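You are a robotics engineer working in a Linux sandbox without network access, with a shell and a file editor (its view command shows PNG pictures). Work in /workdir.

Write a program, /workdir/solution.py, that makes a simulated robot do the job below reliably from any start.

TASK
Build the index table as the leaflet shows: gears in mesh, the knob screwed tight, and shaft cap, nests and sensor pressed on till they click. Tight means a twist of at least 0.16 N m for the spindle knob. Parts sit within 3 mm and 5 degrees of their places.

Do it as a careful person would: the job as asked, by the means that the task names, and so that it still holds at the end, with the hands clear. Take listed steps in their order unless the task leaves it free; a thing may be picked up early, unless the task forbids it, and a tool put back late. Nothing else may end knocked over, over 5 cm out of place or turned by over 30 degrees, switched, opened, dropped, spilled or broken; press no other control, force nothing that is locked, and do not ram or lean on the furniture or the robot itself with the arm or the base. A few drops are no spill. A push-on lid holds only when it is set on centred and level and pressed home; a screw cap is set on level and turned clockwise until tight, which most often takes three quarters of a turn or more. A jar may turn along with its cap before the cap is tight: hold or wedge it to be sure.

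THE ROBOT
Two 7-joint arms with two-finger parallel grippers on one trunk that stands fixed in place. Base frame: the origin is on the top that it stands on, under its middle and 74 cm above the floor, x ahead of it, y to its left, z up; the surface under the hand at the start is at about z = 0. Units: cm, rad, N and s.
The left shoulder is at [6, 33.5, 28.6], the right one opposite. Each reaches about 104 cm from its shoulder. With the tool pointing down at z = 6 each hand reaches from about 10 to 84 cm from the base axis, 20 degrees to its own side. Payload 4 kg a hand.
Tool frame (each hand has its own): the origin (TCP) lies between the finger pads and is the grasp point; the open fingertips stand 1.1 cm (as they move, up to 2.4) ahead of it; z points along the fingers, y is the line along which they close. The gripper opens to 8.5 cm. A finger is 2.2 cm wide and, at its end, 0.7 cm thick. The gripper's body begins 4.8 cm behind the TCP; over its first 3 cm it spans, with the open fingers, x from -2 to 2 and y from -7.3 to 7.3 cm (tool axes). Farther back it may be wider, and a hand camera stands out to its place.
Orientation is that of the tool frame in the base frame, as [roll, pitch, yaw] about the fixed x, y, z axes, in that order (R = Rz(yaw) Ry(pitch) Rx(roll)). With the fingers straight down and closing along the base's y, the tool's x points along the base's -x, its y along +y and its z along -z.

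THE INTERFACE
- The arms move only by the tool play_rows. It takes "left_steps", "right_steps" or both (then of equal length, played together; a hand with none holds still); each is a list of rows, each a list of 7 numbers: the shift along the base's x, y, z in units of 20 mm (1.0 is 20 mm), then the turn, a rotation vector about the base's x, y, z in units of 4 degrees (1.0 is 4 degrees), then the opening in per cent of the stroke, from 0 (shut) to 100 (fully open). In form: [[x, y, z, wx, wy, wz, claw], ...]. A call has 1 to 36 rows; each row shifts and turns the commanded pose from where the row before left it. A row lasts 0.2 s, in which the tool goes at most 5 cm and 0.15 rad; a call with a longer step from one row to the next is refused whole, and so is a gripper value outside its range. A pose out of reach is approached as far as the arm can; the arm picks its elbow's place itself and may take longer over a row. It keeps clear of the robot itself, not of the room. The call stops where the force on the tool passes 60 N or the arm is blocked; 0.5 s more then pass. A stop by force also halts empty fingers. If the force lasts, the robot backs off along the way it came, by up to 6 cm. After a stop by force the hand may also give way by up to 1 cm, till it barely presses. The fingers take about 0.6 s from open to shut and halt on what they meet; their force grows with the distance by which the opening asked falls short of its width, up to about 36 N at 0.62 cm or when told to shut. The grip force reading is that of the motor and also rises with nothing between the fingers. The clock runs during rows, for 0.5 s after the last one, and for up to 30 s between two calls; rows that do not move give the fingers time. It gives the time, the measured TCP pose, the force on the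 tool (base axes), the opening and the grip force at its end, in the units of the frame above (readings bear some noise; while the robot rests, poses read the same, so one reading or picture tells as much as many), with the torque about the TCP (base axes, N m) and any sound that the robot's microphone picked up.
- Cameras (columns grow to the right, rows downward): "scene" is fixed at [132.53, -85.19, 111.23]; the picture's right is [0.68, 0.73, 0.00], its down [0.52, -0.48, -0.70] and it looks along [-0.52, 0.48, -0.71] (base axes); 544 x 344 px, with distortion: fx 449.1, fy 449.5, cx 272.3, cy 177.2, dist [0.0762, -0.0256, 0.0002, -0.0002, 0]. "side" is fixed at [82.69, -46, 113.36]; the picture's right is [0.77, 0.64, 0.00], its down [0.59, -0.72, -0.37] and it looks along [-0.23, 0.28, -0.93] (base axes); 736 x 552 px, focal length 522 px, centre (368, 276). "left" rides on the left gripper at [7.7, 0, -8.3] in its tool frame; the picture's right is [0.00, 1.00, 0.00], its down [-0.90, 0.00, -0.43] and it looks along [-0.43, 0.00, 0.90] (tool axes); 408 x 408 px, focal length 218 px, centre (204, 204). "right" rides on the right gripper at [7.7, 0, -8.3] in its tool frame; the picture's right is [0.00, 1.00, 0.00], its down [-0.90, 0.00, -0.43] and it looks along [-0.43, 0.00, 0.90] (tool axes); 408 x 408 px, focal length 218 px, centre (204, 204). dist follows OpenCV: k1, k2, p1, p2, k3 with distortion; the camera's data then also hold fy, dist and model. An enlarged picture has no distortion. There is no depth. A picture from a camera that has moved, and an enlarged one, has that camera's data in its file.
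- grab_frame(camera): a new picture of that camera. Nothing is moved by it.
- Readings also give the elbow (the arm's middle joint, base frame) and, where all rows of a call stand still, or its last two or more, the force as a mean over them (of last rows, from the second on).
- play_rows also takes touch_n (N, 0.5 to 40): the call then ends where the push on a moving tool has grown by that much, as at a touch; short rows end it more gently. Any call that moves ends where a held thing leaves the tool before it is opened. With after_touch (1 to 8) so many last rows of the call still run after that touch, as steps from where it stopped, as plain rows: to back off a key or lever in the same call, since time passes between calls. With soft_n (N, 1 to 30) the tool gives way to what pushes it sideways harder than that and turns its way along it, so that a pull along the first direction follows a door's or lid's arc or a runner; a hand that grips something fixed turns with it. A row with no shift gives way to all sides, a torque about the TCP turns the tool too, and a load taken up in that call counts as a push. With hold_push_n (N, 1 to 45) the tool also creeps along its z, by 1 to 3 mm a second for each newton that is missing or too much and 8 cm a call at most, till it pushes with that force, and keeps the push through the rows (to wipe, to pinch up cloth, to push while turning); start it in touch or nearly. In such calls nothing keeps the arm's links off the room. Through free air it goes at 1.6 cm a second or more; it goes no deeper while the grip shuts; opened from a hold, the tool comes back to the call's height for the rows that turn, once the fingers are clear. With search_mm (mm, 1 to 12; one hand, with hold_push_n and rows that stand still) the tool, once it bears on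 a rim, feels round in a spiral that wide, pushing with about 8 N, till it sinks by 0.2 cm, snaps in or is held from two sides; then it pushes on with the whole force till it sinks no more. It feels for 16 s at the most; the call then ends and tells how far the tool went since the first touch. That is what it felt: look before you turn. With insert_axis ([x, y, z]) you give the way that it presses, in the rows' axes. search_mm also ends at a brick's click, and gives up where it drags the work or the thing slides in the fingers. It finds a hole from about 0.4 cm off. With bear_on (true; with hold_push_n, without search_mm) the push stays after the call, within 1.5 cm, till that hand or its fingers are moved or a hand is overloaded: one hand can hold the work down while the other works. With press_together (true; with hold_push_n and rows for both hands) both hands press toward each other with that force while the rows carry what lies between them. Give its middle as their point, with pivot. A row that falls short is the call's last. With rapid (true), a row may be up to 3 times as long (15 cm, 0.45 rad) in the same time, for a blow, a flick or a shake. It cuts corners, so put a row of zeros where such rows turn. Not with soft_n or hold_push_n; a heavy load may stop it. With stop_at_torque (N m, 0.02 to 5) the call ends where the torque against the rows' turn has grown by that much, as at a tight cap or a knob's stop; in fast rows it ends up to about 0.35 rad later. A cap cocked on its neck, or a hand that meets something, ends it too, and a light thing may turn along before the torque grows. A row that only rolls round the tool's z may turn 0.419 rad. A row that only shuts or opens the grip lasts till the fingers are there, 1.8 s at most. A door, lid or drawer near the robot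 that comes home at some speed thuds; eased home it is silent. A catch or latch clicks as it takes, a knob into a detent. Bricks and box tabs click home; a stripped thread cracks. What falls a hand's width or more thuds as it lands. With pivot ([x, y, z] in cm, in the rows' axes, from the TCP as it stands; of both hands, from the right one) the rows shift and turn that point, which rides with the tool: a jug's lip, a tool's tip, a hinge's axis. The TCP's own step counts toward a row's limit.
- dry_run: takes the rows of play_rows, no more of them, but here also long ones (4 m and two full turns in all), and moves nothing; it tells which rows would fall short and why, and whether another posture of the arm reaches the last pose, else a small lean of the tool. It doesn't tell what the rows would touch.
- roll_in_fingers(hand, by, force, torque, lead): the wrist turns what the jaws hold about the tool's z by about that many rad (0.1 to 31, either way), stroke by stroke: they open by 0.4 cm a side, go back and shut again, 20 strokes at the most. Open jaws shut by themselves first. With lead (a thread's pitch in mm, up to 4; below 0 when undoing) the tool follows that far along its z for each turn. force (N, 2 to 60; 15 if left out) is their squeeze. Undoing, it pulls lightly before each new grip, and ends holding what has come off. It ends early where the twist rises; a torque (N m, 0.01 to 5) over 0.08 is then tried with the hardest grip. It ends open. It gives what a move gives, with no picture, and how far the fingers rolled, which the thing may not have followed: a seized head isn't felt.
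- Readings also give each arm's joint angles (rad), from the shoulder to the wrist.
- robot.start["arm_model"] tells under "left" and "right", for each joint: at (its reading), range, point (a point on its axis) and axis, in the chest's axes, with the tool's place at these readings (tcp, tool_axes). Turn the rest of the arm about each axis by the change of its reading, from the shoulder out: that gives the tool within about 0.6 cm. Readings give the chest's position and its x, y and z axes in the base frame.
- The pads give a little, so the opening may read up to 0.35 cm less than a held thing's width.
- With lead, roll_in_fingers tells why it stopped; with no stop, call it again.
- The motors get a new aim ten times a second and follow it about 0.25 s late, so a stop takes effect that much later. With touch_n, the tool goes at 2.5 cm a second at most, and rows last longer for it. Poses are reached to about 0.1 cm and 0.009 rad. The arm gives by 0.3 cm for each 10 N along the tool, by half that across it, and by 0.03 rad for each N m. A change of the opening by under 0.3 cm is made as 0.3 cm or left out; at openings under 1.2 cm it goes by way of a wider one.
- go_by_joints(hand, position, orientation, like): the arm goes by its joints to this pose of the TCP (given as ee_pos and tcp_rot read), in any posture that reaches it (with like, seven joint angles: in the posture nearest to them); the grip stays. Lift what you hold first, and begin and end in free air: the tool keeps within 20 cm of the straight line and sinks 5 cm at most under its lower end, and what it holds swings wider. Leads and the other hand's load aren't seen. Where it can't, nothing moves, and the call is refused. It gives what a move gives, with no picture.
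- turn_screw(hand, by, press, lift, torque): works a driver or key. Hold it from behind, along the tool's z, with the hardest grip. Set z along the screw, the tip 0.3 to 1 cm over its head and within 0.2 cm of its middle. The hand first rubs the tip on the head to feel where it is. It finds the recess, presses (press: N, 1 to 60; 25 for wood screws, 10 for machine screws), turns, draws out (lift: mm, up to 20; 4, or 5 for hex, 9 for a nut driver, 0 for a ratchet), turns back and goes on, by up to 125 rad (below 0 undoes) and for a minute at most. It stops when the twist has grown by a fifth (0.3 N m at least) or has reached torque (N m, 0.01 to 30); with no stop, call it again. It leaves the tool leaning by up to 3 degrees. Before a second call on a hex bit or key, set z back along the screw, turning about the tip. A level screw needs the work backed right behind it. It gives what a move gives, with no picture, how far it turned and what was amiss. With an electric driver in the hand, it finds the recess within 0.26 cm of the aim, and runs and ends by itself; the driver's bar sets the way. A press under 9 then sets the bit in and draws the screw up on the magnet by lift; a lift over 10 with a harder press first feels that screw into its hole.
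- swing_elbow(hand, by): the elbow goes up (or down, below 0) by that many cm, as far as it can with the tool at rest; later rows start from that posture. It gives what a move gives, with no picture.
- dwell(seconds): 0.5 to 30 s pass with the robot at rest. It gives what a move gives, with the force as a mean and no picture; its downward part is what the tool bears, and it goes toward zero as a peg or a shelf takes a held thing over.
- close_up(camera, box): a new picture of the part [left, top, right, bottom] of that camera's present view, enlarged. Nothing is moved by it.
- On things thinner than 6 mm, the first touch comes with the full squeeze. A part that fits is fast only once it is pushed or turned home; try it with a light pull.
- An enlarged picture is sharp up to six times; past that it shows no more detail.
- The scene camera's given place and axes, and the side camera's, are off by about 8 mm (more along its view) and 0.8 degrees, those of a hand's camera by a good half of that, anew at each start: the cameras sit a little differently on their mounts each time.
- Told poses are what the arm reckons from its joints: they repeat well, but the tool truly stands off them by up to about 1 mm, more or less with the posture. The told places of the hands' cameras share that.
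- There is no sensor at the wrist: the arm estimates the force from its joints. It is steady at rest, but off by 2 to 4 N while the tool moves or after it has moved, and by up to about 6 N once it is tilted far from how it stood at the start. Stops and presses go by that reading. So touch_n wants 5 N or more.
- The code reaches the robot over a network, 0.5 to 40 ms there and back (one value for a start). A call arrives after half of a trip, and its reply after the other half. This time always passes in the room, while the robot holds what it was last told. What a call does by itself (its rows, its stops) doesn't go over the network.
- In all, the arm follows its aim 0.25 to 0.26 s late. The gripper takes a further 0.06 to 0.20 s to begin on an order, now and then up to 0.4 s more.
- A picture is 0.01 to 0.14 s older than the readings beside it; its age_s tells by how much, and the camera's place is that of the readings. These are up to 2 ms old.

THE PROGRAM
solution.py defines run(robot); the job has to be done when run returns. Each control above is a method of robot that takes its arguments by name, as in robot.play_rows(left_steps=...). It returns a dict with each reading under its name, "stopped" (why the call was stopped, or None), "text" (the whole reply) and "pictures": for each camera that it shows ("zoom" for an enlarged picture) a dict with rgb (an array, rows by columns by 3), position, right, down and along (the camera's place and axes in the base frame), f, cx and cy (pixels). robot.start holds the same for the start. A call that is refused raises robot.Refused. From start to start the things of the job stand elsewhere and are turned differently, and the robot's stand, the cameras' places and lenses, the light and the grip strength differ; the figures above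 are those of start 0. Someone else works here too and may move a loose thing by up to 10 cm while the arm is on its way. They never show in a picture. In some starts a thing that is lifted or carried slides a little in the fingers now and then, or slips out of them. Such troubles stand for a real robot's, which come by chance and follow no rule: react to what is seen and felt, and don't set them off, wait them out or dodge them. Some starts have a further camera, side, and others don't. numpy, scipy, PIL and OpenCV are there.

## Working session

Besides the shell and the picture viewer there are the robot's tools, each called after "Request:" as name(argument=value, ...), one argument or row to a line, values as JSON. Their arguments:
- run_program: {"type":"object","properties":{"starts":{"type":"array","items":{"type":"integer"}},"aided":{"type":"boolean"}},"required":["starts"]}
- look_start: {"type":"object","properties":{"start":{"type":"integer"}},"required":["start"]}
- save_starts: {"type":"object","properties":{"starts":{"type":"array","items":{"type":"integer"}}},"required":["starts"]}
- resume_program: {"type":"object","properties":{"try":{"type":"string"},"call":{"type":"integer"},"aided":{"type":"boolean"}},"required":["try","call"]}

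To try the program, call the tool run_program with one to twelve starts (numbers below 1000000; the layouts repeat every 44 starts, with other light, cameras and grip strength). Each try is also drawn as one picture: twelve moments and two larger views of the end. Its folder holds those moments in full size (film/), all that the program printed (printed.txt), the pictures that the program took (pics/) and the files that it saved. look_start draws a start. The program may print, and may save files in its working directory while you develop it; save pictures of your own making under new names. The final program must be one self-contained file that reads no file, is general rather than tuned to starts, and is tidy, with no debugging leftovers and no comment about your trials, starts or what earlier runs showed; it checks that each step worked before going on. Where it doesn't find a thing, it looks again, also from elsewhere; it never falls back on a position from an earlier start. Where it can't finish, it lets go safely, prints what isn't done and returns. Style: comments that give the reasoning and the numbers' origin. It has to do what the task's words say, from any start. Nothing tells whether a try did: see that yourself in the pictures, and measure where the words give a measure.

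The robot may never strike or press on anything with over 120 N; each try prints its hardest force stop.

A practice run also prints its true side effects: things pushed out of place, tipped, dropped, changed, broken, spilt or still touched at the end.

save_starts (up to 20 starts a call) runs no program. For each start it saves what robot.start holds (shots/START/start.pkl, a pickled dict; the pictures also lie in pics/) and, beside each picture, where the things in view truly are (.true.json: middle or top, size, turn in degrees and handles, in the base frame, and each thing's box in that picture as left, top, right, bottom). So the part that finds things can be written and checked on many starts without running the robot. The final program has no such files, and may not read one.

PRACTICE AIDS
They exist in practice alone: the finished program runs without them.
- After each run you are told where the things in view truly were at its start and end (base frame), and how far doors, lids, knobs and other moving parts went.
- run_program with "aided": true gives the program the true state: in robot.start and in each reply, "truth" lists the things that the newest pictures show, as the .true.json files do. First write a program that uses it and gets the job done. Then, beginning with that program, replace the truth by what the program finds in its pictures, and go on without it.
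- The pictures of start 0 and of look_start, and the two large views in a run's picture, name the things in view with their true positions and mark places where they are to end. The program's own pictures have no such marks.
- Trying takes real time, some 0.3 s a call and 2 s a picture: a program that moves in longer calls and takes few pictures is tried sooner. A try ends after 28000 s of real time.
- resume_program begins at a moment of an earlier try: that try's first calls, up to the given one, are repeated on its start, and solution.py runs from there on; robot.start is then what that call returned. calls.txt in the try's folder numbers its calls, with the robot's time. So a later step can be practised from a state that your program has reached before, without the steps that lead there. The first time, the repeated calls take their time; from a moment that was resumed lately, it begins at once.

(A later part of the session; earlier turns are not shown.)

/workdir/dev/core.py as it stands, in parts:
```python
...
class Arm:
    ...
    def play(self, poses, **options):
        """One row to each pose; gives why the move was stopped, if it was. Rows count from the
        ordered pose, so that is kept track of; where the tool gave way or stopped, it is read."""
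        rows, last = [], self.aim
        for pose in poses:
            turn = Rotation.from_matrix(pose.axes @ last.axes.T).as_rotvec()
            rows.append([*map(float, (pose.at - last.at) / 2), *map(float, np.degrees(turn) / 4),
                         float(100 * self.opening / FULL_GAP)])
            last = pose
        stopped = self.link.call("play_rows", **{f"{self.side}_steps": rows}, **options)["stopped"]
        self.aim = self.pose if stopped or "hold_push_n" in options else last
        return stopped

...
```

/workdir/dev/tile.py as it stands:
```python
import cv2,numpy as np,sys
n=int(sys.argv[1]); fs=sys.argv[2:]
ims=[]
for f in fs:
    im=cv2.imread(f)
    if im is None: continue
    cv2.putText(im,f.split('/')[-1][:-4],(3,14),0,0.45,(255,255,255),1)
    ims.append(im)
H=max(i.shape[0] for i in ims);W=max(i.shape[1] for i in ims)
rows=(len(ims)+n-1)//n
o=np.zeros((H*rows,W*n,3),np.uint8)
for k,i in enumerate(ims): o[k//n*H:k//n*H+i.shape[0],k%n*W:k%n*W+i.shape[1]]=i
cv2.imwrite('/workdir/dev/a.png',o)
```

```bash
cd /workdir; grep -v "blob" runs/010_start4/dev.txt | cut -c1-330 | sed 's/play_rows//' | head -120
```

```text
STEP bearing t 74.3
   hold #55 right [-0.01  0.01 -0.04] [-0.01  0.14  0.  ] gap 3.56
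   down None above 2.11 [-0.5  2.8  0.4] gap 3.56
   inspect (array([ 0.01, -0.  ,  0.  ]), np.float64(0.0))
STEP large gear t 101.0
   #73 t=126.1  {'touch_n': 6} stopped in row 8 (right hand): the force on the tool changed by as much as was asked; the commanded pose now lies on the row's line, as far along as the tool got
  CHANGED the large gear was brought nearer
STEP large gear t 128.6
   hold #87 right [-0.14 -0.03  0.09] [-0.03  0.1  -0.1 ] gap 3.28
   down None above -0.10 [-1.1  0.1  3.9] gap 3.28
   inspect (array([-0.02, -0.08, -0.16]), np.float64(0.3))
STEP small gear t 160.2
   hold #103 right [-0.09  0.02  0.05] [-0.01 -0.01 -0.06] gap 3.92
   down None above -0.06 [-3.1  0.5  0.5] gap 3.92
   inspect (array([-0.  , -0.05, -0.17]), np.float64(-1.3))
STEP shaft cap t 182.9
   hold #119 right [-0.03 -0.02  0.01] [ 0.04  0.21 -0.  ] gap 1.76
   down None above 0.05 [-2.5  0.5  4.4] gap 1.76
   #122 t=199.4  {'hold_push_n': 28} heard: snap
   press above -0.34 [-8.1 -2.1 26.9] gap 1.76
   inspect (array([-0.  , -0.02, -0.08]), np.float64(-0.0))
STEP index disc t 202.4
   hold #138 right [ 0.03 -0.01  0.01] [-0.08 -0.06 -0.59] gap 4.16
   down None above -0.14 [-1.5  3.1 -0.8] gap 4.16
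   inspect (array([-0.04, -0.04, -0.14]), np.float64(0.6))
STEP collar t 225.8
  CHANGED the collar was brought nearer
STEP collar t 248.8
   hold #167 right [ 0.01 -0.01 -0.02] [-0.02 -0.1  -0.  ] gap 3.19
   down None above -0.10 [-1.9  0.   3. ] gap 3.19
   inspect (array([-0.01, -0.05, -0.07]), np.float64(0.0))
STEP spindle knob t 269.3
   hold #183 right [0.   0.02 0.03] [-0.12 -0.09 -0.  ] gap 3.17
   #185 t=288.2  {'touch_n': 7} stopped in row 7 (right hand): the force on the tool changed by as much as was asked; the commanded pose now lies on the row's line, as far along as the tool got
   down stopped in row 7 (right hand): the force on the tool changed by as much as was asked; the commanded pose now lies on the row's line, as far along as the tool got above 0.79 [-1.5  0.8  0.1] gap 3.17
   #186 t=353.0 roll_in_fingers {'hand': 'right', 'by': 20, 'force': 30, 'torque': 0.25, 'lead': 1.25} fingers rolled: 15.882 | strokes: 6
   roll above 0.54 [-0.3  1.8  0. ] [-0.31  0.06 -0.06] gap 4.75
   #187 t=413.8 roll_in_fingers {'hand': 'right', 'by': 20, 'force': 30, 'torque': 0.25, 'lead': 1.25} fingers rolled: 12.566 | strokes: 5
   roll above 0.33 [-1.6  2.1 -1.7] [-0.37 -0.13 -0.03] gap 4.75
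   #188 t=469.1 roll_in_fingers {'hand': 'right', 'by': 20, 'force': 30, 'torque': 0.25, 'lead': 1.25} fingers rolled: 8.762 | strokes: 5 | stopped: the twist at the wrist rose to the torque asked for
   roll above 0.25 [-1.4  2.1 -0.7] [-0.41 -0.16  0.04] gap 4.75
   inspect (array([0.02, 0.01, 0.04]), np.float64(0.0))
STEP nest t 470.9
   hold #203 right [ 0.07 -0.02 -0.  ] [0.   0.02 0.  ] gap 4.0
   down None above -0.04 [-1.1  1.3  4.6] gap 4.0
   #206 t=493.2  {'hold_push_n': 28} heard: snap
   press above -0.42 [-8.6 -2.5 27.5] gap 4.0
   inspect (array([-0.05, -0.01, -0.14]), np.float64(0.6))
STEP nest t 496.7
   hold #222 right [ 0.06 -0.01 -0.04] [-0.23 -0.04  0.  ] gap 3.96
   down None above -0.04 [-2.4  1.6  5. ] gap 3.96
   #225 t=518.9  {'hold_push_n': 28} heard: snap
   press above -0.35 [-9.8 -0.6 28. ] gap 3.96
   inspect (array([ 0.09, -0.05, -0.04]), np.float64(0.6))
STEP nest t 522.1
   hold #240 right [-0.05 -0.01 -0.06] [-0.1   0.08 -0.  ] gap 3.92
   down None above 0.01 [-2.7  1.6  4.8] gap 3.92
   #243 t=543.4  {'hold_push_n': 28} heard: snap
   press above -0.37 [-8.8 -2.4 28.1] gap 3.92
   inspect (array([ 0.05,  0.12, -0.1 ]), np.float64(0.6))
STEP nest t 546.8
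   hold #258 left [ 0.04 -0.06 -0.04] [ 0.02 -0.2   0.  ] gap 3.92
   down None above -0.04 [ 0.5 -0.7  3.7] gap 3.92
   #261 t=571.8  {'hold_push_n': 28} heard: snap
   press above -0.36 [-6.3  5.7 27.6] gap 3.92
   inspect (array([ 0.05,  0.06, -0.12]), np.float64(0.6))
STEP position sensor t 575.5
   hold #277 right [-0.06 -0.04  0.03] [ 0.41  0.08 -0.  ] gap 1.8
   #279 t=600.4  {'touch_n': 7} stopped in row 8 (right hand): the force on the tool changed by as much as was asked; the commanded pose now lies on the row's line, as far along as the tool got
   down stopped in row 8 (right hand): the force on the tool changed by as much as was asked; the commanded pose now lies on the row's line, as far along as the tool got above 0.20 [-1.1  2.1 -0.2] gap 1.8
   #280 t=602.5  {'hold_push_n': 28} heard: snap
   press above -0.06 [-8.7 -1.2 26.9] gap 1.8
   inspect (array([-0.03,  0.02,  0.08]), np.float64(0.0))
```

```bash
cd /workdir; grep -v "blob" runs/010_start3/dev.txt | grep -v "^   #" | cut -c1-150 | tail -32; python3 dev/replay.py runs/010_start26 2>&1 | tail -1; python3 dev/tile.py 4 $(ls dev/draw/*.png | tail -4)
```

```text
   hold #76 left [-0.06  0.03  0.08] [0.14 0.33 0.06] gap 3.4
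   down stopped in row 34 (left hand): the force on the tool changed by as much as was asked; the commanded pose now lies on the row's line, as far al
   inspect (array([-0.01,  0.  , -0.17]), np.float64(0.2))
STEP small gear t 129.4
   hold #92 left [-0.03  0.03  0.01] [-0.03 -0.03 -0.02] gap 3.92
   down None above -0.04 [-1.3  0.2  2.6] gap 3.92
   inspect (array([-0.02,  0.  , -0.01]), np.float64(-0.9))
STEP shaft cap t 153.4
   hold #109 right [-0.07 -0.02  0.06] [ 0.04  0.28 -0.  ] gap 1.75
   down None above -0.03 [-3.  -1.7  4.9] gap 1.75
   press above -0.13 [-4.9 -9.8 28. ] gap 1.75
   inspect (array([ 0.02, -0.03, -0.18]), np.float64(0.0))
STEP index disc t 184.3
   hold #127 left [ 0.03  0.04 -0.02] [ 0.03 -0.23  0.03] gap 4.2
   down stopped in row 22 (left hand): the force on the tool changed by as much as was asked; the commanded pose now lies on the row's line, as far al
   inspect (array([ 0.01,  0.03, -0.11]), np.float64(-0.2))
STEP collar t 213.4
   hold #144 left [-0.01  0.03 -0.01] [ 0.04 -0.03  0.  ] gap 3.15
   down stopped in row 13 (left hand): the force on the tool changed by as much as was asked; the commanded pose now lies on the row's line, as far al
   inspect (array([ 0.  ,  0.03, -0.06]), np.float64(0.0))
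STEP spindle knob t 232.8
  CHANGED the spindle knob was brought nearer
STEP spindle knob t 261.2
  TROUBLE the spindle knob sits askew in the fingers
STEP spindle knob t 294.9
  TROUBLE the spindle knob sits askew in the fingers
STEP spindle knob t 317.7
  TROUBLE the spindle knob sits askew in the fingers
STEP spindle knob t 340.9
  TROUBLE the spindle knob sits askew in the fingers
STEP spindle knob t 364.2
  TROUBLE the spindle knob sits askew in the fingers
<run_path>.Trouble: the left camera doesn't make out the plate
```

```bash
cd /workdir; ls; ls runs; wc -l src/*; cat dev/build.sh
```

```text
dev
pics
runs
shots
solution.py
src
start0
004_start0
005_start0
006_start4
007_start0
007_start1
007_start2
008_start0
008_start1
008_start2
008_start3
008_start5
008_start6
008_start7
008_start8
009_start0
009_start2
009_start33
009_start40
010_start26
010_start3
010_start4
  255 src/10_head.py
  269 src/20_vision.py
  114 src/30_body.py
  252 src/40_arm.py
  160 src/50_look.py
  314 src/60_job.py
 1364 total
#!/bin/bash
# usage: build.sh [extra files appended]
cd /workdir; cat src/[0-9]*.py "$@" > solution.py; cat src/[0-9]*.py > dev/core.py
```

```bash
cd /workdir; cat src/10_head.py src/20_vision.py
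```

```text
"""Builds the index table in the leaflet's order: bearing, large gear, small gear, shaft cap,
index disc, collar, spindle knob, four nests, position sensor.

The bolted base plate and the leaflet are found in the first pictures. Each hand camera is then
calibrated on the plate, because its told place is some 5 mm off and the parts fit with 0.4 mm
of play. Parts are found and measured by fitting their known edges to enlarged pictures. A part
is set on with the fingers straight down; one that no arm can take so is first moved, with the
fingers leaning, to a free spot. Lengths are in cm, angles in rad, forces in N.
"""
from dataclasses import dataclass, field
from functools import lru_cache, partial

import cv2
import numpy as np
from scipy.optimize import least_squares
from scipy.spatial.transform import Rotation

UP = np.array([0.0, 0.0, 1.0])


class Trouble(Exception):
    """A step did not work out."""


# ---------------------------------------------------------------- geometry

def spin(axis, angle):
    """Rotation matrices about a unit axis, for one angle or an array of them."""
    x, y, z = axis
    cross = np.array([[0.0, -z, y], [z, 0.0, -x], [-y, x, 0.0]])
    angle = np.asarray(angle, float)[..., None, None]
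    return np.eye(3) + np.sin(angle) * cross + (1 - np.cos(angle)) * (cross @ cross)


def wrap(angle, period=2 * np.pi):
    return (angle + period / 2) % period - period / 2


def norm(vectors):
    return np.linalg.norm(vectors, axis=-1)


def grid(*axes):
    return np.stack(np.meshgrid(*axes, indexing="ij"), -1).reshape(-1, len(axes))


def span(half, step):
    return np.arange(-round(half / step), round(half / step) + 1) * step


@dataclass
class Pose:
    at: np.ndarray
    axes: np.ndarray = field(default_factory=lambda: np.eye(3))

    @staticmethod
    def flat(x, y, z=0.0, yaw=0.0):
        return Pose(np.array([x, y, z], float), spin(UP, yaw))

    def __call__(self, points):
        return np.asarray(points, float) @ self.axes.T + self.at

    def __mul__(self, other):
        return Pose(self(other.at), self.axes @ other.axes)

    def inverse(self):
        return Pose(-self.at @ self.axes, self.axes.T)

    def moved(self, shift, turn=(0, 0, 0)):
        """Shifted, and turned about its own origin, both in the outer frame's axes."""
        return Pose(self.at + shift, Rotation.from_rotvec(turn).as_matrix() @ self.axes)

    @property
    def yaw(self):
        return np.arctan2(self.axes[1, 0], self.axes[0, 0])

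    @property
    def tilt(self):
        return np.arccos(np.clip(self.axes[2, 2], -1, 1))


def fingers_down(heading, lean=0.0):
    """Tool axes with the hand camera looking toward the heading. A lean above 0 swings the
    fingertips that way and the camera down; the fingers always close along a level line."""
    return spin(UP, heading) @ spin((0, 1, 0), -np.asarray(lean)) @ np.diag([-1.0, 1.0, -1.0])


def box(low, high):
    """A convex solid as rows of (outward normal, offset)."""
    return np.c_[np.vstack([np.eye(3), -np.eye(3)]), np.r_[high, -np.array(low, float)]]


def placed_solid(solid, pose):
    normals = solid[:, :3] @ pose.axes.T
    return np.c_[normals, solid[:, 3] + normals @ pose.at]


# ---------------------------------------------------------------- what the things look like
# A wire is a set of samples on a thing's sharp edges: for each its point, its tangent and the
# direction from which it can be seen. All sizes were measured in calibrated close-ups.

def ring(radius, z, centre=(0, 0), outward=0.0, upward=1.0):
    angle = np.linspace(0, 2 * np.pi, int(np.clip(24 * radius, 16, 72)), endpoint=False)
    out = np.c_[np.cos(angle), np.sin(angle), 0 * angle]
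    return np.stack([radius * out + [*centre, z], np.cross(UP, out), outward * out + upward * UP], 1)


def line(start, end, count, facing=UP):
    start, along = np.array(start, float), np.subtract(end, start)
    points = start + along * ((np.arange(count) + 1) / (count + 1))[:, None]
    return np.stack(np.broadcast_arrays(points, along / norm(along), np.array(facing, float)), 1)


def outline(corners, z, count):
    return np.vstack([line((*a, z), (*b, z), count) for a, b in zip(corners, np.roll(corners, -1, 0))])


def square(half, z):
    return outline(half * np.array([(1, 1), (-1, 1), (-1, -1), (1, -1)]), z, 8)


def flanks(radius, low, high, eye):
    """The outline of an upright cylinder as seen from the eye."""
    middle, half = np.arctan2(eye[1], eye[0]), np.arccos(min(radius / norm(eye[:2]), 1))
    feet = [spin(UP, middle + side * half)[:, 0] * radius for side in (1, -1)]
    return np.vstack([line(foot + low * UP, foot + high * UP, 10, eye * (1, 1, 0)) for foot in feet])


def placed_wire(wire, pose):
    moved = wire @ pose.axes.T
    moved[:, 0] += pose.at
    return moved


def teeth(count, flank, z, first, samples):
    """Both flanks of each tooth; flank lists (radius, half width) from the root to the tip."""
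    tooth = np.vstack([line((r0, side * w0, z), (r1, side * w1, z), samples)
                       for side in (1, -1) for (r0, w0), (r1, w1) in zip(flank, flank[1:])])
    return np.vstack([tooth @ spin(UP, first + 2 * np.pi * k / count).T for k in range(count)])


LARGE_TEETH, SMALL_TEETH = 44, 14
PEGS = np.array([(5.3, 0.0), (0.0, 5.3), (-5.3, 0.0), (0.0, -5.3)])
SHAFT = (7.3, 0.0)      # in the plate's frame: origin under the spindle, x toward the short shaft
STUD = (-7.5, -6.0)
PLATE_TOP, SPINDLE_TOP, SHAFT_TOP, STUD_TOP = 3.0, 11.6, 6.05, 4.52
PLATE_CORNERS = np.array([(-9.25, -7.73), (12.23, -7.73), (12.23, 7.73), (-9.25, 7.73)])
BENCH_LOW, BENCH_HIGH = np.array([-61.5, -33.5]), np.array([68.5, 46.5])
PLATE_MARKS = np.vstack([
    *(ring(0.34, 3.04, screw) for screw in [(-8.3, 6.8), (11.3, 6.8), (11.3, -6.8)]),
    ring(1.18, 3.76, SHAFT, -1, 0), ring(1.18, PLATE_TOP, SHAFT, 1, 0),
    ring(0.3, SHAFT_TOP, SHAFT), ring(0.5, STUD_TOP, STUD), ring(0.3, SPINDLE_TOP)])
PLATE_WIRE = np.vstack([outline(PLATE_CORNERS, PLATE_TOP, 20), PLATE_MARKS])
SPINDLE_WIRE = np.vstack([ring(0.3, SPINDLE_TOP), ring(0.595, 10.39, outward=1, upward=0.2)])
PLATE_SOLIDS = [box((-9.5, -8, -1), (12.5, 8, PLATE_TOP)), box((-11.7, -3.3, -1), (14.7, 3.3, 0.6)),
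                box((5.4, 7, -1), (9.2, 14, 3.6))]      # body, feet, motor
PLATE_POSTS = [(0, 0, 0.6, SPINDLE_TOP), (*SHAFT, 0.4, SHAFT_TOP), (*SHAFT, 1.2, 3.8),
               (*STUD, 0.6, STUD_TOP), (*STUD, 1.2, 3.5)]       # x, y, radius, top
WALLS = [np.array([[1, 0, 0, BENCH_LOW[0] - 2]]), np.array([[0, -1, 0, -BENCH_HIGH[1] - 2]])]

# The leaflet is a board 42 wide that leans back by 19.3 over a height of 26.5.
LEAFLET_CORNERS = np.array([(-21, -9.65, 0), (21, -9.65, 0), (21, 9.0, 26.5), (-21, 9.0, 26.5)])
LEAFLET_FRONT = np.array([0, -26.5, 18.65]) / np.hypot(26.5, 18.65)
LEAFLET_SOLID = np.vstack([box((-21, -9.65, -1), (21, 9.65, 26.5)),
                           [*LEAFLET_FRONT, LEAFLET_FRONT @ LEAFLET_CORNERS[0]]])
LEAFLET_WIRE = np.vstack([line(a, b, 30, LEAFLET_FRONT)
                          for a, b in zip(LEAFLET_CORNERS, np.roll(LEAFLET_CORNERS, -1, 0))])

# Colours as the (lowest, highest) log ratios red : green and blue : green, counted from the
# bench top's own; that takes out each camera's brightness and colour cast.
COLOURS = {"grey": ((0.14, -0.06), (0.40, 0.32)), "yellow": ((0.15, -2.5), (0.65, -0.13)),
           "red": ((0.55, -0.6), (3.0, 0.4)), "blue": ((-2.5, 0.36), (0.08, 1.3)),
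           "teal": ((-2.5, 0.03), (-0.08, 0.30)), "bench": ((-0.1, -0.1), (0.1, 0.08)),
           "room": ((-0.9, -2.5), (0.12, -0.25))}


@dataclass(frozen=True, eq=False)
class Kind:
    name: str
    colour: str
    wire: np.ndarray
    body: tuple             # stacked cylinders as (radius, top), from the foot up
    width: float            # where the fingers take it
    floor: float            # the fingertips stay above this height
    period: float = 0.0     # turn after which it looks the same; 0 for a round part
    count: int = 1

    @property
    def radius(self):
        return self.body[0][0]

    @property
    def height(self):
        return self.body[-1][1]


BEARING = Kind("bearing", "grey", np.vstack([ring(r, 1.0) for r in (1.8, 1.44, 0.945, 0.72)]),
               ((1.8, 1.0),), 3.6, 0.0)
LARGE_GEAR = Kind("large gear", "grey", np.vstack([
    teeth(LARGE_TEETH, [(5.2, 0.25), (5.5, 0.17), (5.75, 0.08)], 0.9, np.pi / LARGE_TEETH, 1),
    ring(1.7, 3.1, outward=0.6), square(1.0, 5.1), ring(0.65, 5.1)]),
    ((5.75, 0.9), (1.7, 3.1), (1.42, 5.1)), 3.4, 1.1, np.pi / 2)
SMALL_GEAR = Kind("small gear", "yellow", np.vstack([
    teeth(SMALL_TEETH, [(1.45, 0.176), (1.75, 0.17), (2.01, 0.065)], 1.4, 0.0, 2), ring(0.44, 1.4)]),
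    ((2.0, 1.4),), 4.0, 0.0, 2 * np.pi / SMALL_TEETH)
CAP = Kind("shaft cap", "blue", np.vstack([
    ring(0.75, 1.4), ring(0.9, 1.25, outward=1), ring(0.9, 0.0, outward=1, upward=-0.1)]),
    ((0.9, 1.4),), 1.8, 0.0)
DISC = Kind("index disc", "red", np.vstack([
    ring(7.5, 0.78), ring(2.06, 2.3), square(1.046, 2.3), *(ring(0.3, 1.53, peg) for peg in PEGS)]),
    ((7.5, 0.8), (2.06, 2.3)), 4.1, 0.8, np.pi / 2)
COLLAR = Kind("collar", "yellow", np.vstack([ring(1.6, 1.05), ring(0.72, 1.05), ring(0.64, 0.97, outward=-1)]),
              ((1.6, 1.05),), 3.2, 0.0)
KNOB = Kind("spindle knob", "grey", np.vstack([ring(1.4, 1.9), ring(1.59, 1.7, outward=1)]),
            ((1.6, 1.9),), 3.2, 0.0)
NEST = Kind("nest", "grey", np.vstack([ring(2.0, 1.8), ring(1.68, 1.8), ring(0.43, 0.72, outward=-1)]),
            ((2.0, 1.8),), 4.0, 0.0, count=4)
SENSOR = Kind("position sensor", "teal", np.vstack([
    ring(0.75, 4.6), ring(0.9, 4.45, outward=1), ring(0.9, 3.35, outward=1, upward=-0.1),
    ring(1.0, 1.0, outward=1, upward=0)]), ((1.0, 4.6),), 1.8, 2.0)
KINDS = [BEARING, LARGE_GEAR, SMALL_GEAR, CAP, DISC, COLLAR, KNOB, NEST, SENSOR]


@dataclass(eq=False)
class Part:
    kind: Kind
    pose: Pose

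    @property
    def middle(self):
        return self.pose(self.kind.height / 2 * UP)

    def posts(self):
        """Upright cylinders (x, y, radius, top) that enclose it."""
        if self.pose.tilt < 0.2:
            return [(*self.pose.at[:2], radius, self.pose.at[2] + top) for radius, top in self.kind.body]
        reach = np.hypot(self.kind.radius, self.kind.height / 2)
        return [(*self.middle[:2], reach, 2 * self.middle[2])]

    def balls(self):
        """Balls (x, y, z, radius) that enclose it; a wide part gets rings of small ones."""
        radius, height = self.kind.radius, self.kind.height
        if radius < 3:
            return np.array([[*self.middle, np.hypot(radius, height / 2)]])
        rims = np.vstack([ring(radius - 1, 0.5)[::4, 0], ring(radius - 3.2, 0.5)[::8, 0]])
        return np.vstack([np.c_[self.pose(rims), np.full(len(rims), 1.4)], [*self.middle, 3.0]])


@dataclass(eq=False)
class Seat:
    """Where a part belongs, in the plate's frame, and the top of the post that it goes on."""
    kind: Kind
    pose: Pose
    post_top: float

# ---------------------------------------------------------------- pictures

class View:
    """A picture with its camera. mount corrects the camera's told place: a shift and a rotation
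    vector in the camera's own axes. balls and solids are what may stand in the line of sight."""

    def __init__(self, picture, mount=np.zeros(6), balls=np.zeros((0, 4)), solids=(), bench_tint=None):
        self.rgb, self.balls, self.solids = np.asarray(picture["rgb"]), balls, list(solids)
        u, _, vt = np.linalg.svd(np.array([picture["right"], picture["down"], picture["along"]]).T)
        self.told = Pose(np.array(picture["position"], float), u @ vt)
        self.focal = np.array([picture["f"], picture.get("fy", picture["f"])])
        self.centre = np.array([picture["cx"], picture["cy"]]) - 0.5     # pixel centres are whole numbers
        self.radial = picture.get("dist", (0.0, 0.0))[:2]
        self.size = np.array(self.rgb.shape[1::-1])
        self.smooth = cv2.GaussianBlur(self.rgb.astype(np.float32), (0, 0), 0.9)
        self.mount(mount)
        # The offset of 6 grey levels keeps the grain of dark pixels from passing for colour.
        logs = np.log(cv2.GaussianBlur(self.smooth, (0, 0), 0.6) + 6)
        tint = logs[..., ::2] - logs[..., 1:2]
        if bench_tint is None:
            # The bench top is the picture's main pale green: (-0.25, -0.16), give or take 0.15 of cast.
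            lit = tint[logs[..., 1] > np.log(40)][::5]
            trials = grid(span(0.3, 0.02), span(0.3, 0.02)) + (-0.25, -0.16)
            counts = np.array([(norm(lit[::9] - trial) < 0.04).sum() for trial in trials])
            bench_tint = trials[np.argmax((counts + 1) * np.exp(-(norm(trials - trials.mean(0)) / 0.2) ** 2))]
        self.bench_tint, self.tint = bench_tint, tint - bench_tint

    def balance(self, bench_pixels):
        offset = np.median(self.tint[bench_pixels], 0)
        self.bench_tint, self.tint = self.bench_tint + offset, self.tint - offset

    def mount(self, mount):
        self.pose = self.told * Pose(mount[:3], Rotation.from_rotvec(mount[3:]).as_matrix())

    def _bulge(self, plane):
        r2 = np.minimum((plane ** 2).sum(-1, keepdims=True), 1.5)
        return 1 + self.radial[0] * r2 + self.radial[1] * r2 ** 2

    def pixel(self, points):
        local = (points - self.pose.at) @ self.pose.axes
        plane = local[..., :2] / np.maximum(local[..., 2:], 1e-3)
        return (plane * self._bulge(plane) if any(self.radial) else plane) * self.focal + self.centre

    def ray(self, pixels):
        plane = bent = (pixels - self.centre) / self.focal
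        for _ in range(4 * any(self.radial)):
            plane = bent / self._bulge(plane)
        rays = np.concatenate([plane, np.ones_like(plane[..., :1])], -1) @ self.pose.axes.T
        return rays / norm(rays)[..., None]

    def ground(self, pixels, z):
        rays = self.ray(pixels)
        return self.pose.at + rays * (z - self.pose.at[2]) / np.minimum(rays[..., 2:], -1e-3)

    def scale(self, point):
        """Pixels to the cm at a point."""
        return self.focal[0] / max((point - self.pose.at) @ self.pose.axes[:, 2], 1.0)

    def inside(self, pixels, border=0):
        return ((pixels >= border) & (pixels <= self.size - 1 - border)).all(-1)

    def sees(self, points):
        return self.inside(self.pixel(points), 3) & in_sight(self.pose.at, points, self.balls, self.solids)

    def coloured(self, colour):
        low, high = COLOURS[colour]
        return ((self.tint > low) & (self.tint < high)).all(-1)

    def sample(self, image, points):
        """The image's values at the points' pixels, 0 outside the picture."""
        pixels = np.clip(self.pixel(points), -1, self.size).round().astype(int) + 1
        return np.pad(image, 1)[pixels[..., 1], pixels[..., 0]]

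    def open_pixels(self, z, balls=None, solids=None):
        """The pixels whose sight reaches down to the height z; worked out on a coarser raster."""
        columns, rows = (np.linspace(1, n - 2, n // 3) for n in self.size)
        points = self.ground(grid(rows, columns)[:, ::-1], z)
        free = in_sight(self.pose.at, points, self.balls if balls is None else balls, solids or self.solids)
        free = free.reshape(len(rows), -1)
        return cv2.resize(free.astype(np.uint8), tuple(map(int, self.size))) > 0

    def shown(self, wire):
        """Which samples of a placed wire face this camera, unhidden."""
        return ((wire[:, 2] * (self.pose.at - wire[:, 0])).sum(1) > 0) & self.sees(wire[:, 0])

    def across(self, wire):
        """The samples' pixels, and the picture's unit vectors along and across their edges."""
        pixels = self.pixel(wire[:, 0])
        along = self.pixel(wire[:, 0] + 0.01 * wire[:, 1]) - pixels
        along /= norm(along)[:, None] + 1e-9
        return pixels, along, along[:, ::-1] * (1, -1)

    def edges(self, wire, reach):
        """For each sample the nearby edge across it, within reach pixels: its pixel, its normal
        and whether there is one. Colour edges count as much as those of brightness."""
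        pixels, along, normal = self.across(wire)
        steps = span(reach + 1, 0.5)
        profile = 0
        for side in (-1.5, 0, 1.5):
            spots = (pixels + side * along)[:, None] + steps[:, None] * normal[:, None]
            spots = np.clip(spots, -9, 9999).astype(np.float32)
            profile = profile + cv2.remap(self.smooth, spots[..., 0], spots[..., 1], cv2.INTER_CUBIC) / 3
        slope = norm(profile[:, 2:] - profile[:, :-2])
        middle, steps = slope[:, 1:-1], steps[2:-2]
        peaks = (middle >= slope[:, 2:]) & (middle > slope[:, :-2]) & (middle > 2.5)    # above the grain
        worth = peaks * np.sqrt(middle) * np.exp(-0.7 * (steps / reach) ** 2)
        best, each = worth.argmax(1), np.arange(len(wire))
        before, peak, after = (slope[each, best + k] for k in range(3))
        offset = steps[best] + 0.25 * (before - after) / np.minimum(before - 2 * peak + after, -1e-6)
        found = (worth.max(1) > 0) & self.inside(pixels, reach + 2)
        return pixels + np.where(found, offset, 0)[:, None] * normal, normal, found

    def support(self, wire):
        """The share of a placed wire's visible samples that lie on an edge, and their number.
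        Grain alone gives about 0.2, a true fit over 0.7."""
        wire = wire[self.shown(wire)]
        if len(wire) < 8:
            return 0.0, 0
        pixels, _, found = self.edges(wire, 4)
        return float(np.mean(found & (norm(pixels - self.pixel(wire[:, 0])) < 1.0))), len(wire)

    def search(self, wire, pose, half, step, turns=(0.0,), axes=np.eye(3)[:2]):
        """The best pose on a raster round a guess, shifted along two axes and turned about its
        own z: the one whose samples meet the most contrast across their edges and not along them."""
        sigma = max(0.6 * step * self.scale(pose.at), 0.6)
        blurred = cv2.GaussianBlur(self.smooth, (0, 0), sigma)
        gx, gy = (cv2.Sobel(blurred, -1, *order) * np.hypot(sigma, 1) / 8 for order in ((1, 0), (0, 1)))
        # Doubled angles make an edge's two polarities alike; 3 grey levels is a faint edge.
        power = (gx ** 2 + gy ** 2).sum(-1)
        weight = 1 / (power + 3 * np.sqrt(power) + 1)
        cos2, sin2 = (gx ** 2 - gy ** 2).sum(-1) * weight, (2 * gx * gy).sum(-1) * weight
        field_ = np.pad(cos2 + 1j * sin2, 1)
        shifts = grid(span(half, step), span(half, step)) @ axes
        best = (-np.inf, pose)
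        for turn in turns:
            turned = pose * Pose.flat(0, 0, 0, turn)
            placed = placed_wire(wire, turned)
            placed = placed[self.shown(placed)]
            if len(placed) < 8:
                continue
            normal = self.across(placed)[2] @ (1, -1j)
            pixels = np.clip(self.pixel(placed[:, 0] + shifts[:, None]), -1, self.size).round().astype(int) + 1
            score = (field_[pixels[..., 1], pixels[..., 0]] * normal ** 2).real.mean(1)
            if score.max() > best[0]:
                best = (score.max(), turned.moved(shifts[score.argmax()]))
        return best[1]


def in_sight(eye, points, balls, solids):
    """Whether the lines from the eye to the points miss all balls (x, y, z, radius) and solids."""
    rays = points - eye
    length = norm(rays)
    rays = (rays / length[:, None]).astype(np.float32)
    centres = (balls[:, :3] - eye).astype(np.float32)
    outside = (centres ** 2).sum(1) - balls[:, 3] ** 2
    ahead = rays @ centres[outside > 0].T
    free = ~((ahead > np.sqrt(outside[outside > 0])) & (ahead < length[:, None] + balls[outside > 0, 3])).any(1)
    for solid in solids:
        rate = rays @ solid[:, :3].T
        meets = (solid[:, 3] - solid[:, :3] @ eye) / np.where(np.abs(rate) < 1e-9, 1e-9, rate)
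        enters, leaves = np.where(rate < 0, meets, 0).max(1), np.where(rate >= 0, meets, np.inf).min(1)
        free &= ~((enters < leaves) & (enters < length - 0.3))
    return free


def fit_edges(views, wire_of, spread, reaches=(5, 3, 2)):
    """The parameters that lay wire_of(parameters, view) on the views' edges. They start at 0 and
    are expected within spread; a robust loss drops samples that caught a shadow or a glint."""
    spread = np.array(spread, float)
    values = np.zeros(len(spread))
    for reach in reaches:
        matches = []
        for view in views:
            wire = wire_of(values, view)
            pixels, normal, found = view.edges(wire, reach)
            use = found & view.shown(wire)
            matches.append((view, use, pixels[use], normal[use]))

        def misfit(trial):
            errors = []
            for view, use, pixels, normal in matches:
                points = wire_of(trial, view)[use, 0]
                errors.append(((view.pixel(points) - pixels) * normal).sum(1) * 4 / reach)
            errors = np.concatenate(errors)
            return np.r_[np.sign(errors) * np.sqrt(np.log1p(errors ** 2)), trial / spread]

        values = least_squares(misfit, values, x_scale=spread, max_nfev=12).x
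    return values


def refine(views, wire, pose, spread, reaches=(5, 3, 2)):
    """A pose fitted to the edges; spread is how far it may be off: a shift, then a turn."""
    values = fit_edges(views, lambda v, _: placed_wire(wire, pose.moved(v[:3], v[3:])), spread, reaches)
    return pose.moved(values[:3], values[3:])


FIXED = 1e-4      # the spread of a parameter that is known


def match_part(view, kind, guess, half):
    """A part's pose on the level of the guess and within half of it, and how well it fits."""
    pose, turns = guess, (0.0,)
    if kind is SMALL_GEAR:
        turns = np.arange(6) * kind.period / 6
    if kind is LARGE_GEAR:      # its teeth first, then the tooth that the square points at
        pitch = 2 * np.pi / LARGE_TEETH
        pose = view.search(np.vstack([ring(5.4, 0.9), kind.wire[-56:]]), pose, half, 0.25)
        pose = view.search(kind.wire, pose, min(half, 0.7), 0.1, np.arange(6) * pitch / 6)
        pose = view.search(square(1.0, 5.1), pose, 0.2, 0.1, np.arange(LARGE_TEETH // 4) * pitch)
        half, turns = 0.2, span(pitch / 6, pitch / 6)
    if kind is DISC:            # its rim first, then the turn of the pegs and the square
        pose = view.search(ring(7.5, 0.78), pose, half, 0.2)
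        half, turns = 0.3, np.arange(60) * kind.period / 60
    pose = view.search(kind.wire, pose, half, 0.1, turns)
    pose = refine([view], kind.wire, pose, (0.3, 0.3, FIXED, FIXED, FIXED, 0.1 if kind.period else FIXED))
    return pose, view.support(placed_wire(kind.wire, pose))[0]


def shows_colour(view, kind, pose):
    """Whether the part's upper face, just inside its wire, has the colour of its kind."""
    radius, top = kind.body[0]
    return view.sample(view.coloured(kind.colour), pose(ring(0.65 * radius, top)[:, 0])).mean() > 0.4


def find_plate(views):
    """The plate's pose, to about 2 cm, from wide pictures: a grey rectangle with bench top round
    it, bolted at a known place on a bench of known outline, which also tells front from back."""
    cells = span(160, 1.0)
    bench_evidence = plate_evidence = 0
    for view in views:
        floor = np.c_[grid(cells, cells), np.zeros(len(cells) ** 2)]
        bench, clear = view.coloured("bench").astype(np.float32), view.open_pixels(0)
        bench_evidence = bench_evidence + view.sample(clear * (bench - view.coloured("room")), floor)
        plate_evidence = plate_evidence + view.sample(clear * (view.coloured("grey") - bench), floor + PLATE_TOP * UP)
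    maps = [np.clip(e, -1.5, 1.5).reshape(len(cells), -1).astype(np.float32)
            for e in (bench_evidence, plate_evidence)]
    offsets = grid(span(90, 1.0), span(90, 1.0))
    best = (-np.inf, None)
    for yaw in np.radians(np.arange(0, 360, 2.0)):
        local, score = offsets @ spin(UP, yaw)[:2, :2], 0
        for evidence, low, high, band in ((maps[0], BENCH_LOW, BENCH_HIGH, 6), (maps[1], *PLATE_CORNERS[::2], 4)):
            depth = np.minimum(local - low, high - local).min(1)
            pattern = (np.sign(depth) * (np.abs(depth) < band)).reshape(181, 181).astype(np.float32)
            score = score + cv2.matchTemplate(evidence, pattern / np.abs(pattern).sum(), cv2.TM_CCORR)
        if score.max() > best[0]:
            x, y = np.unravel_index(score.argmax(), score.shape)
            best = (score.max(), Pose.flat(cells[x + 90], cells[y + 90], 0, yaw))
    return best[1], best[0]


def find_leaflet(views, plate):
    """The leaflet's pose, on the half of the bench behind the plate: a board without any green,
    with the green of the bench or the wall all round its edge."""
    centre = LEAFLET_CORNERS.mean(0)
    edge = LEAFLET_WIRE[::3, 0]
    outward = np.cross(LEAFLET_WIRE[::3, 1], LEAFLET_FRONT)
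    points = np.vstack([edge - 1.2 * outward, (edge + centre) / 2, edge + 1.2 * outward])
    signs = np.repeat([1, 0.5, -1], len(edge))
    paper = [view.open_pixels(0) * np.where(view.coloured("bench") | view.coloured("room"), -1, 1) for view in views]
    shifts = np.c_[grid(span(45, 1.0), np.arange(15, 42, 1.0)), np.zeros(91 * 27)]
    best = (-np.inf, None)
    for yaw in span(0.6, 0.04):
        spots = plate(points @ spin(UP, yaw).T + shifts[:, None])
        score = sum(view.sample(image, spots) @ signs for view, image in zip(views, paper)) / np.abs(signs).sum()
        if score.max() > best[0]:
            best = (score.max(), plate * Pose.flat(*shifts[score.argmax()], yaw))
    return best[1], best[0]
```

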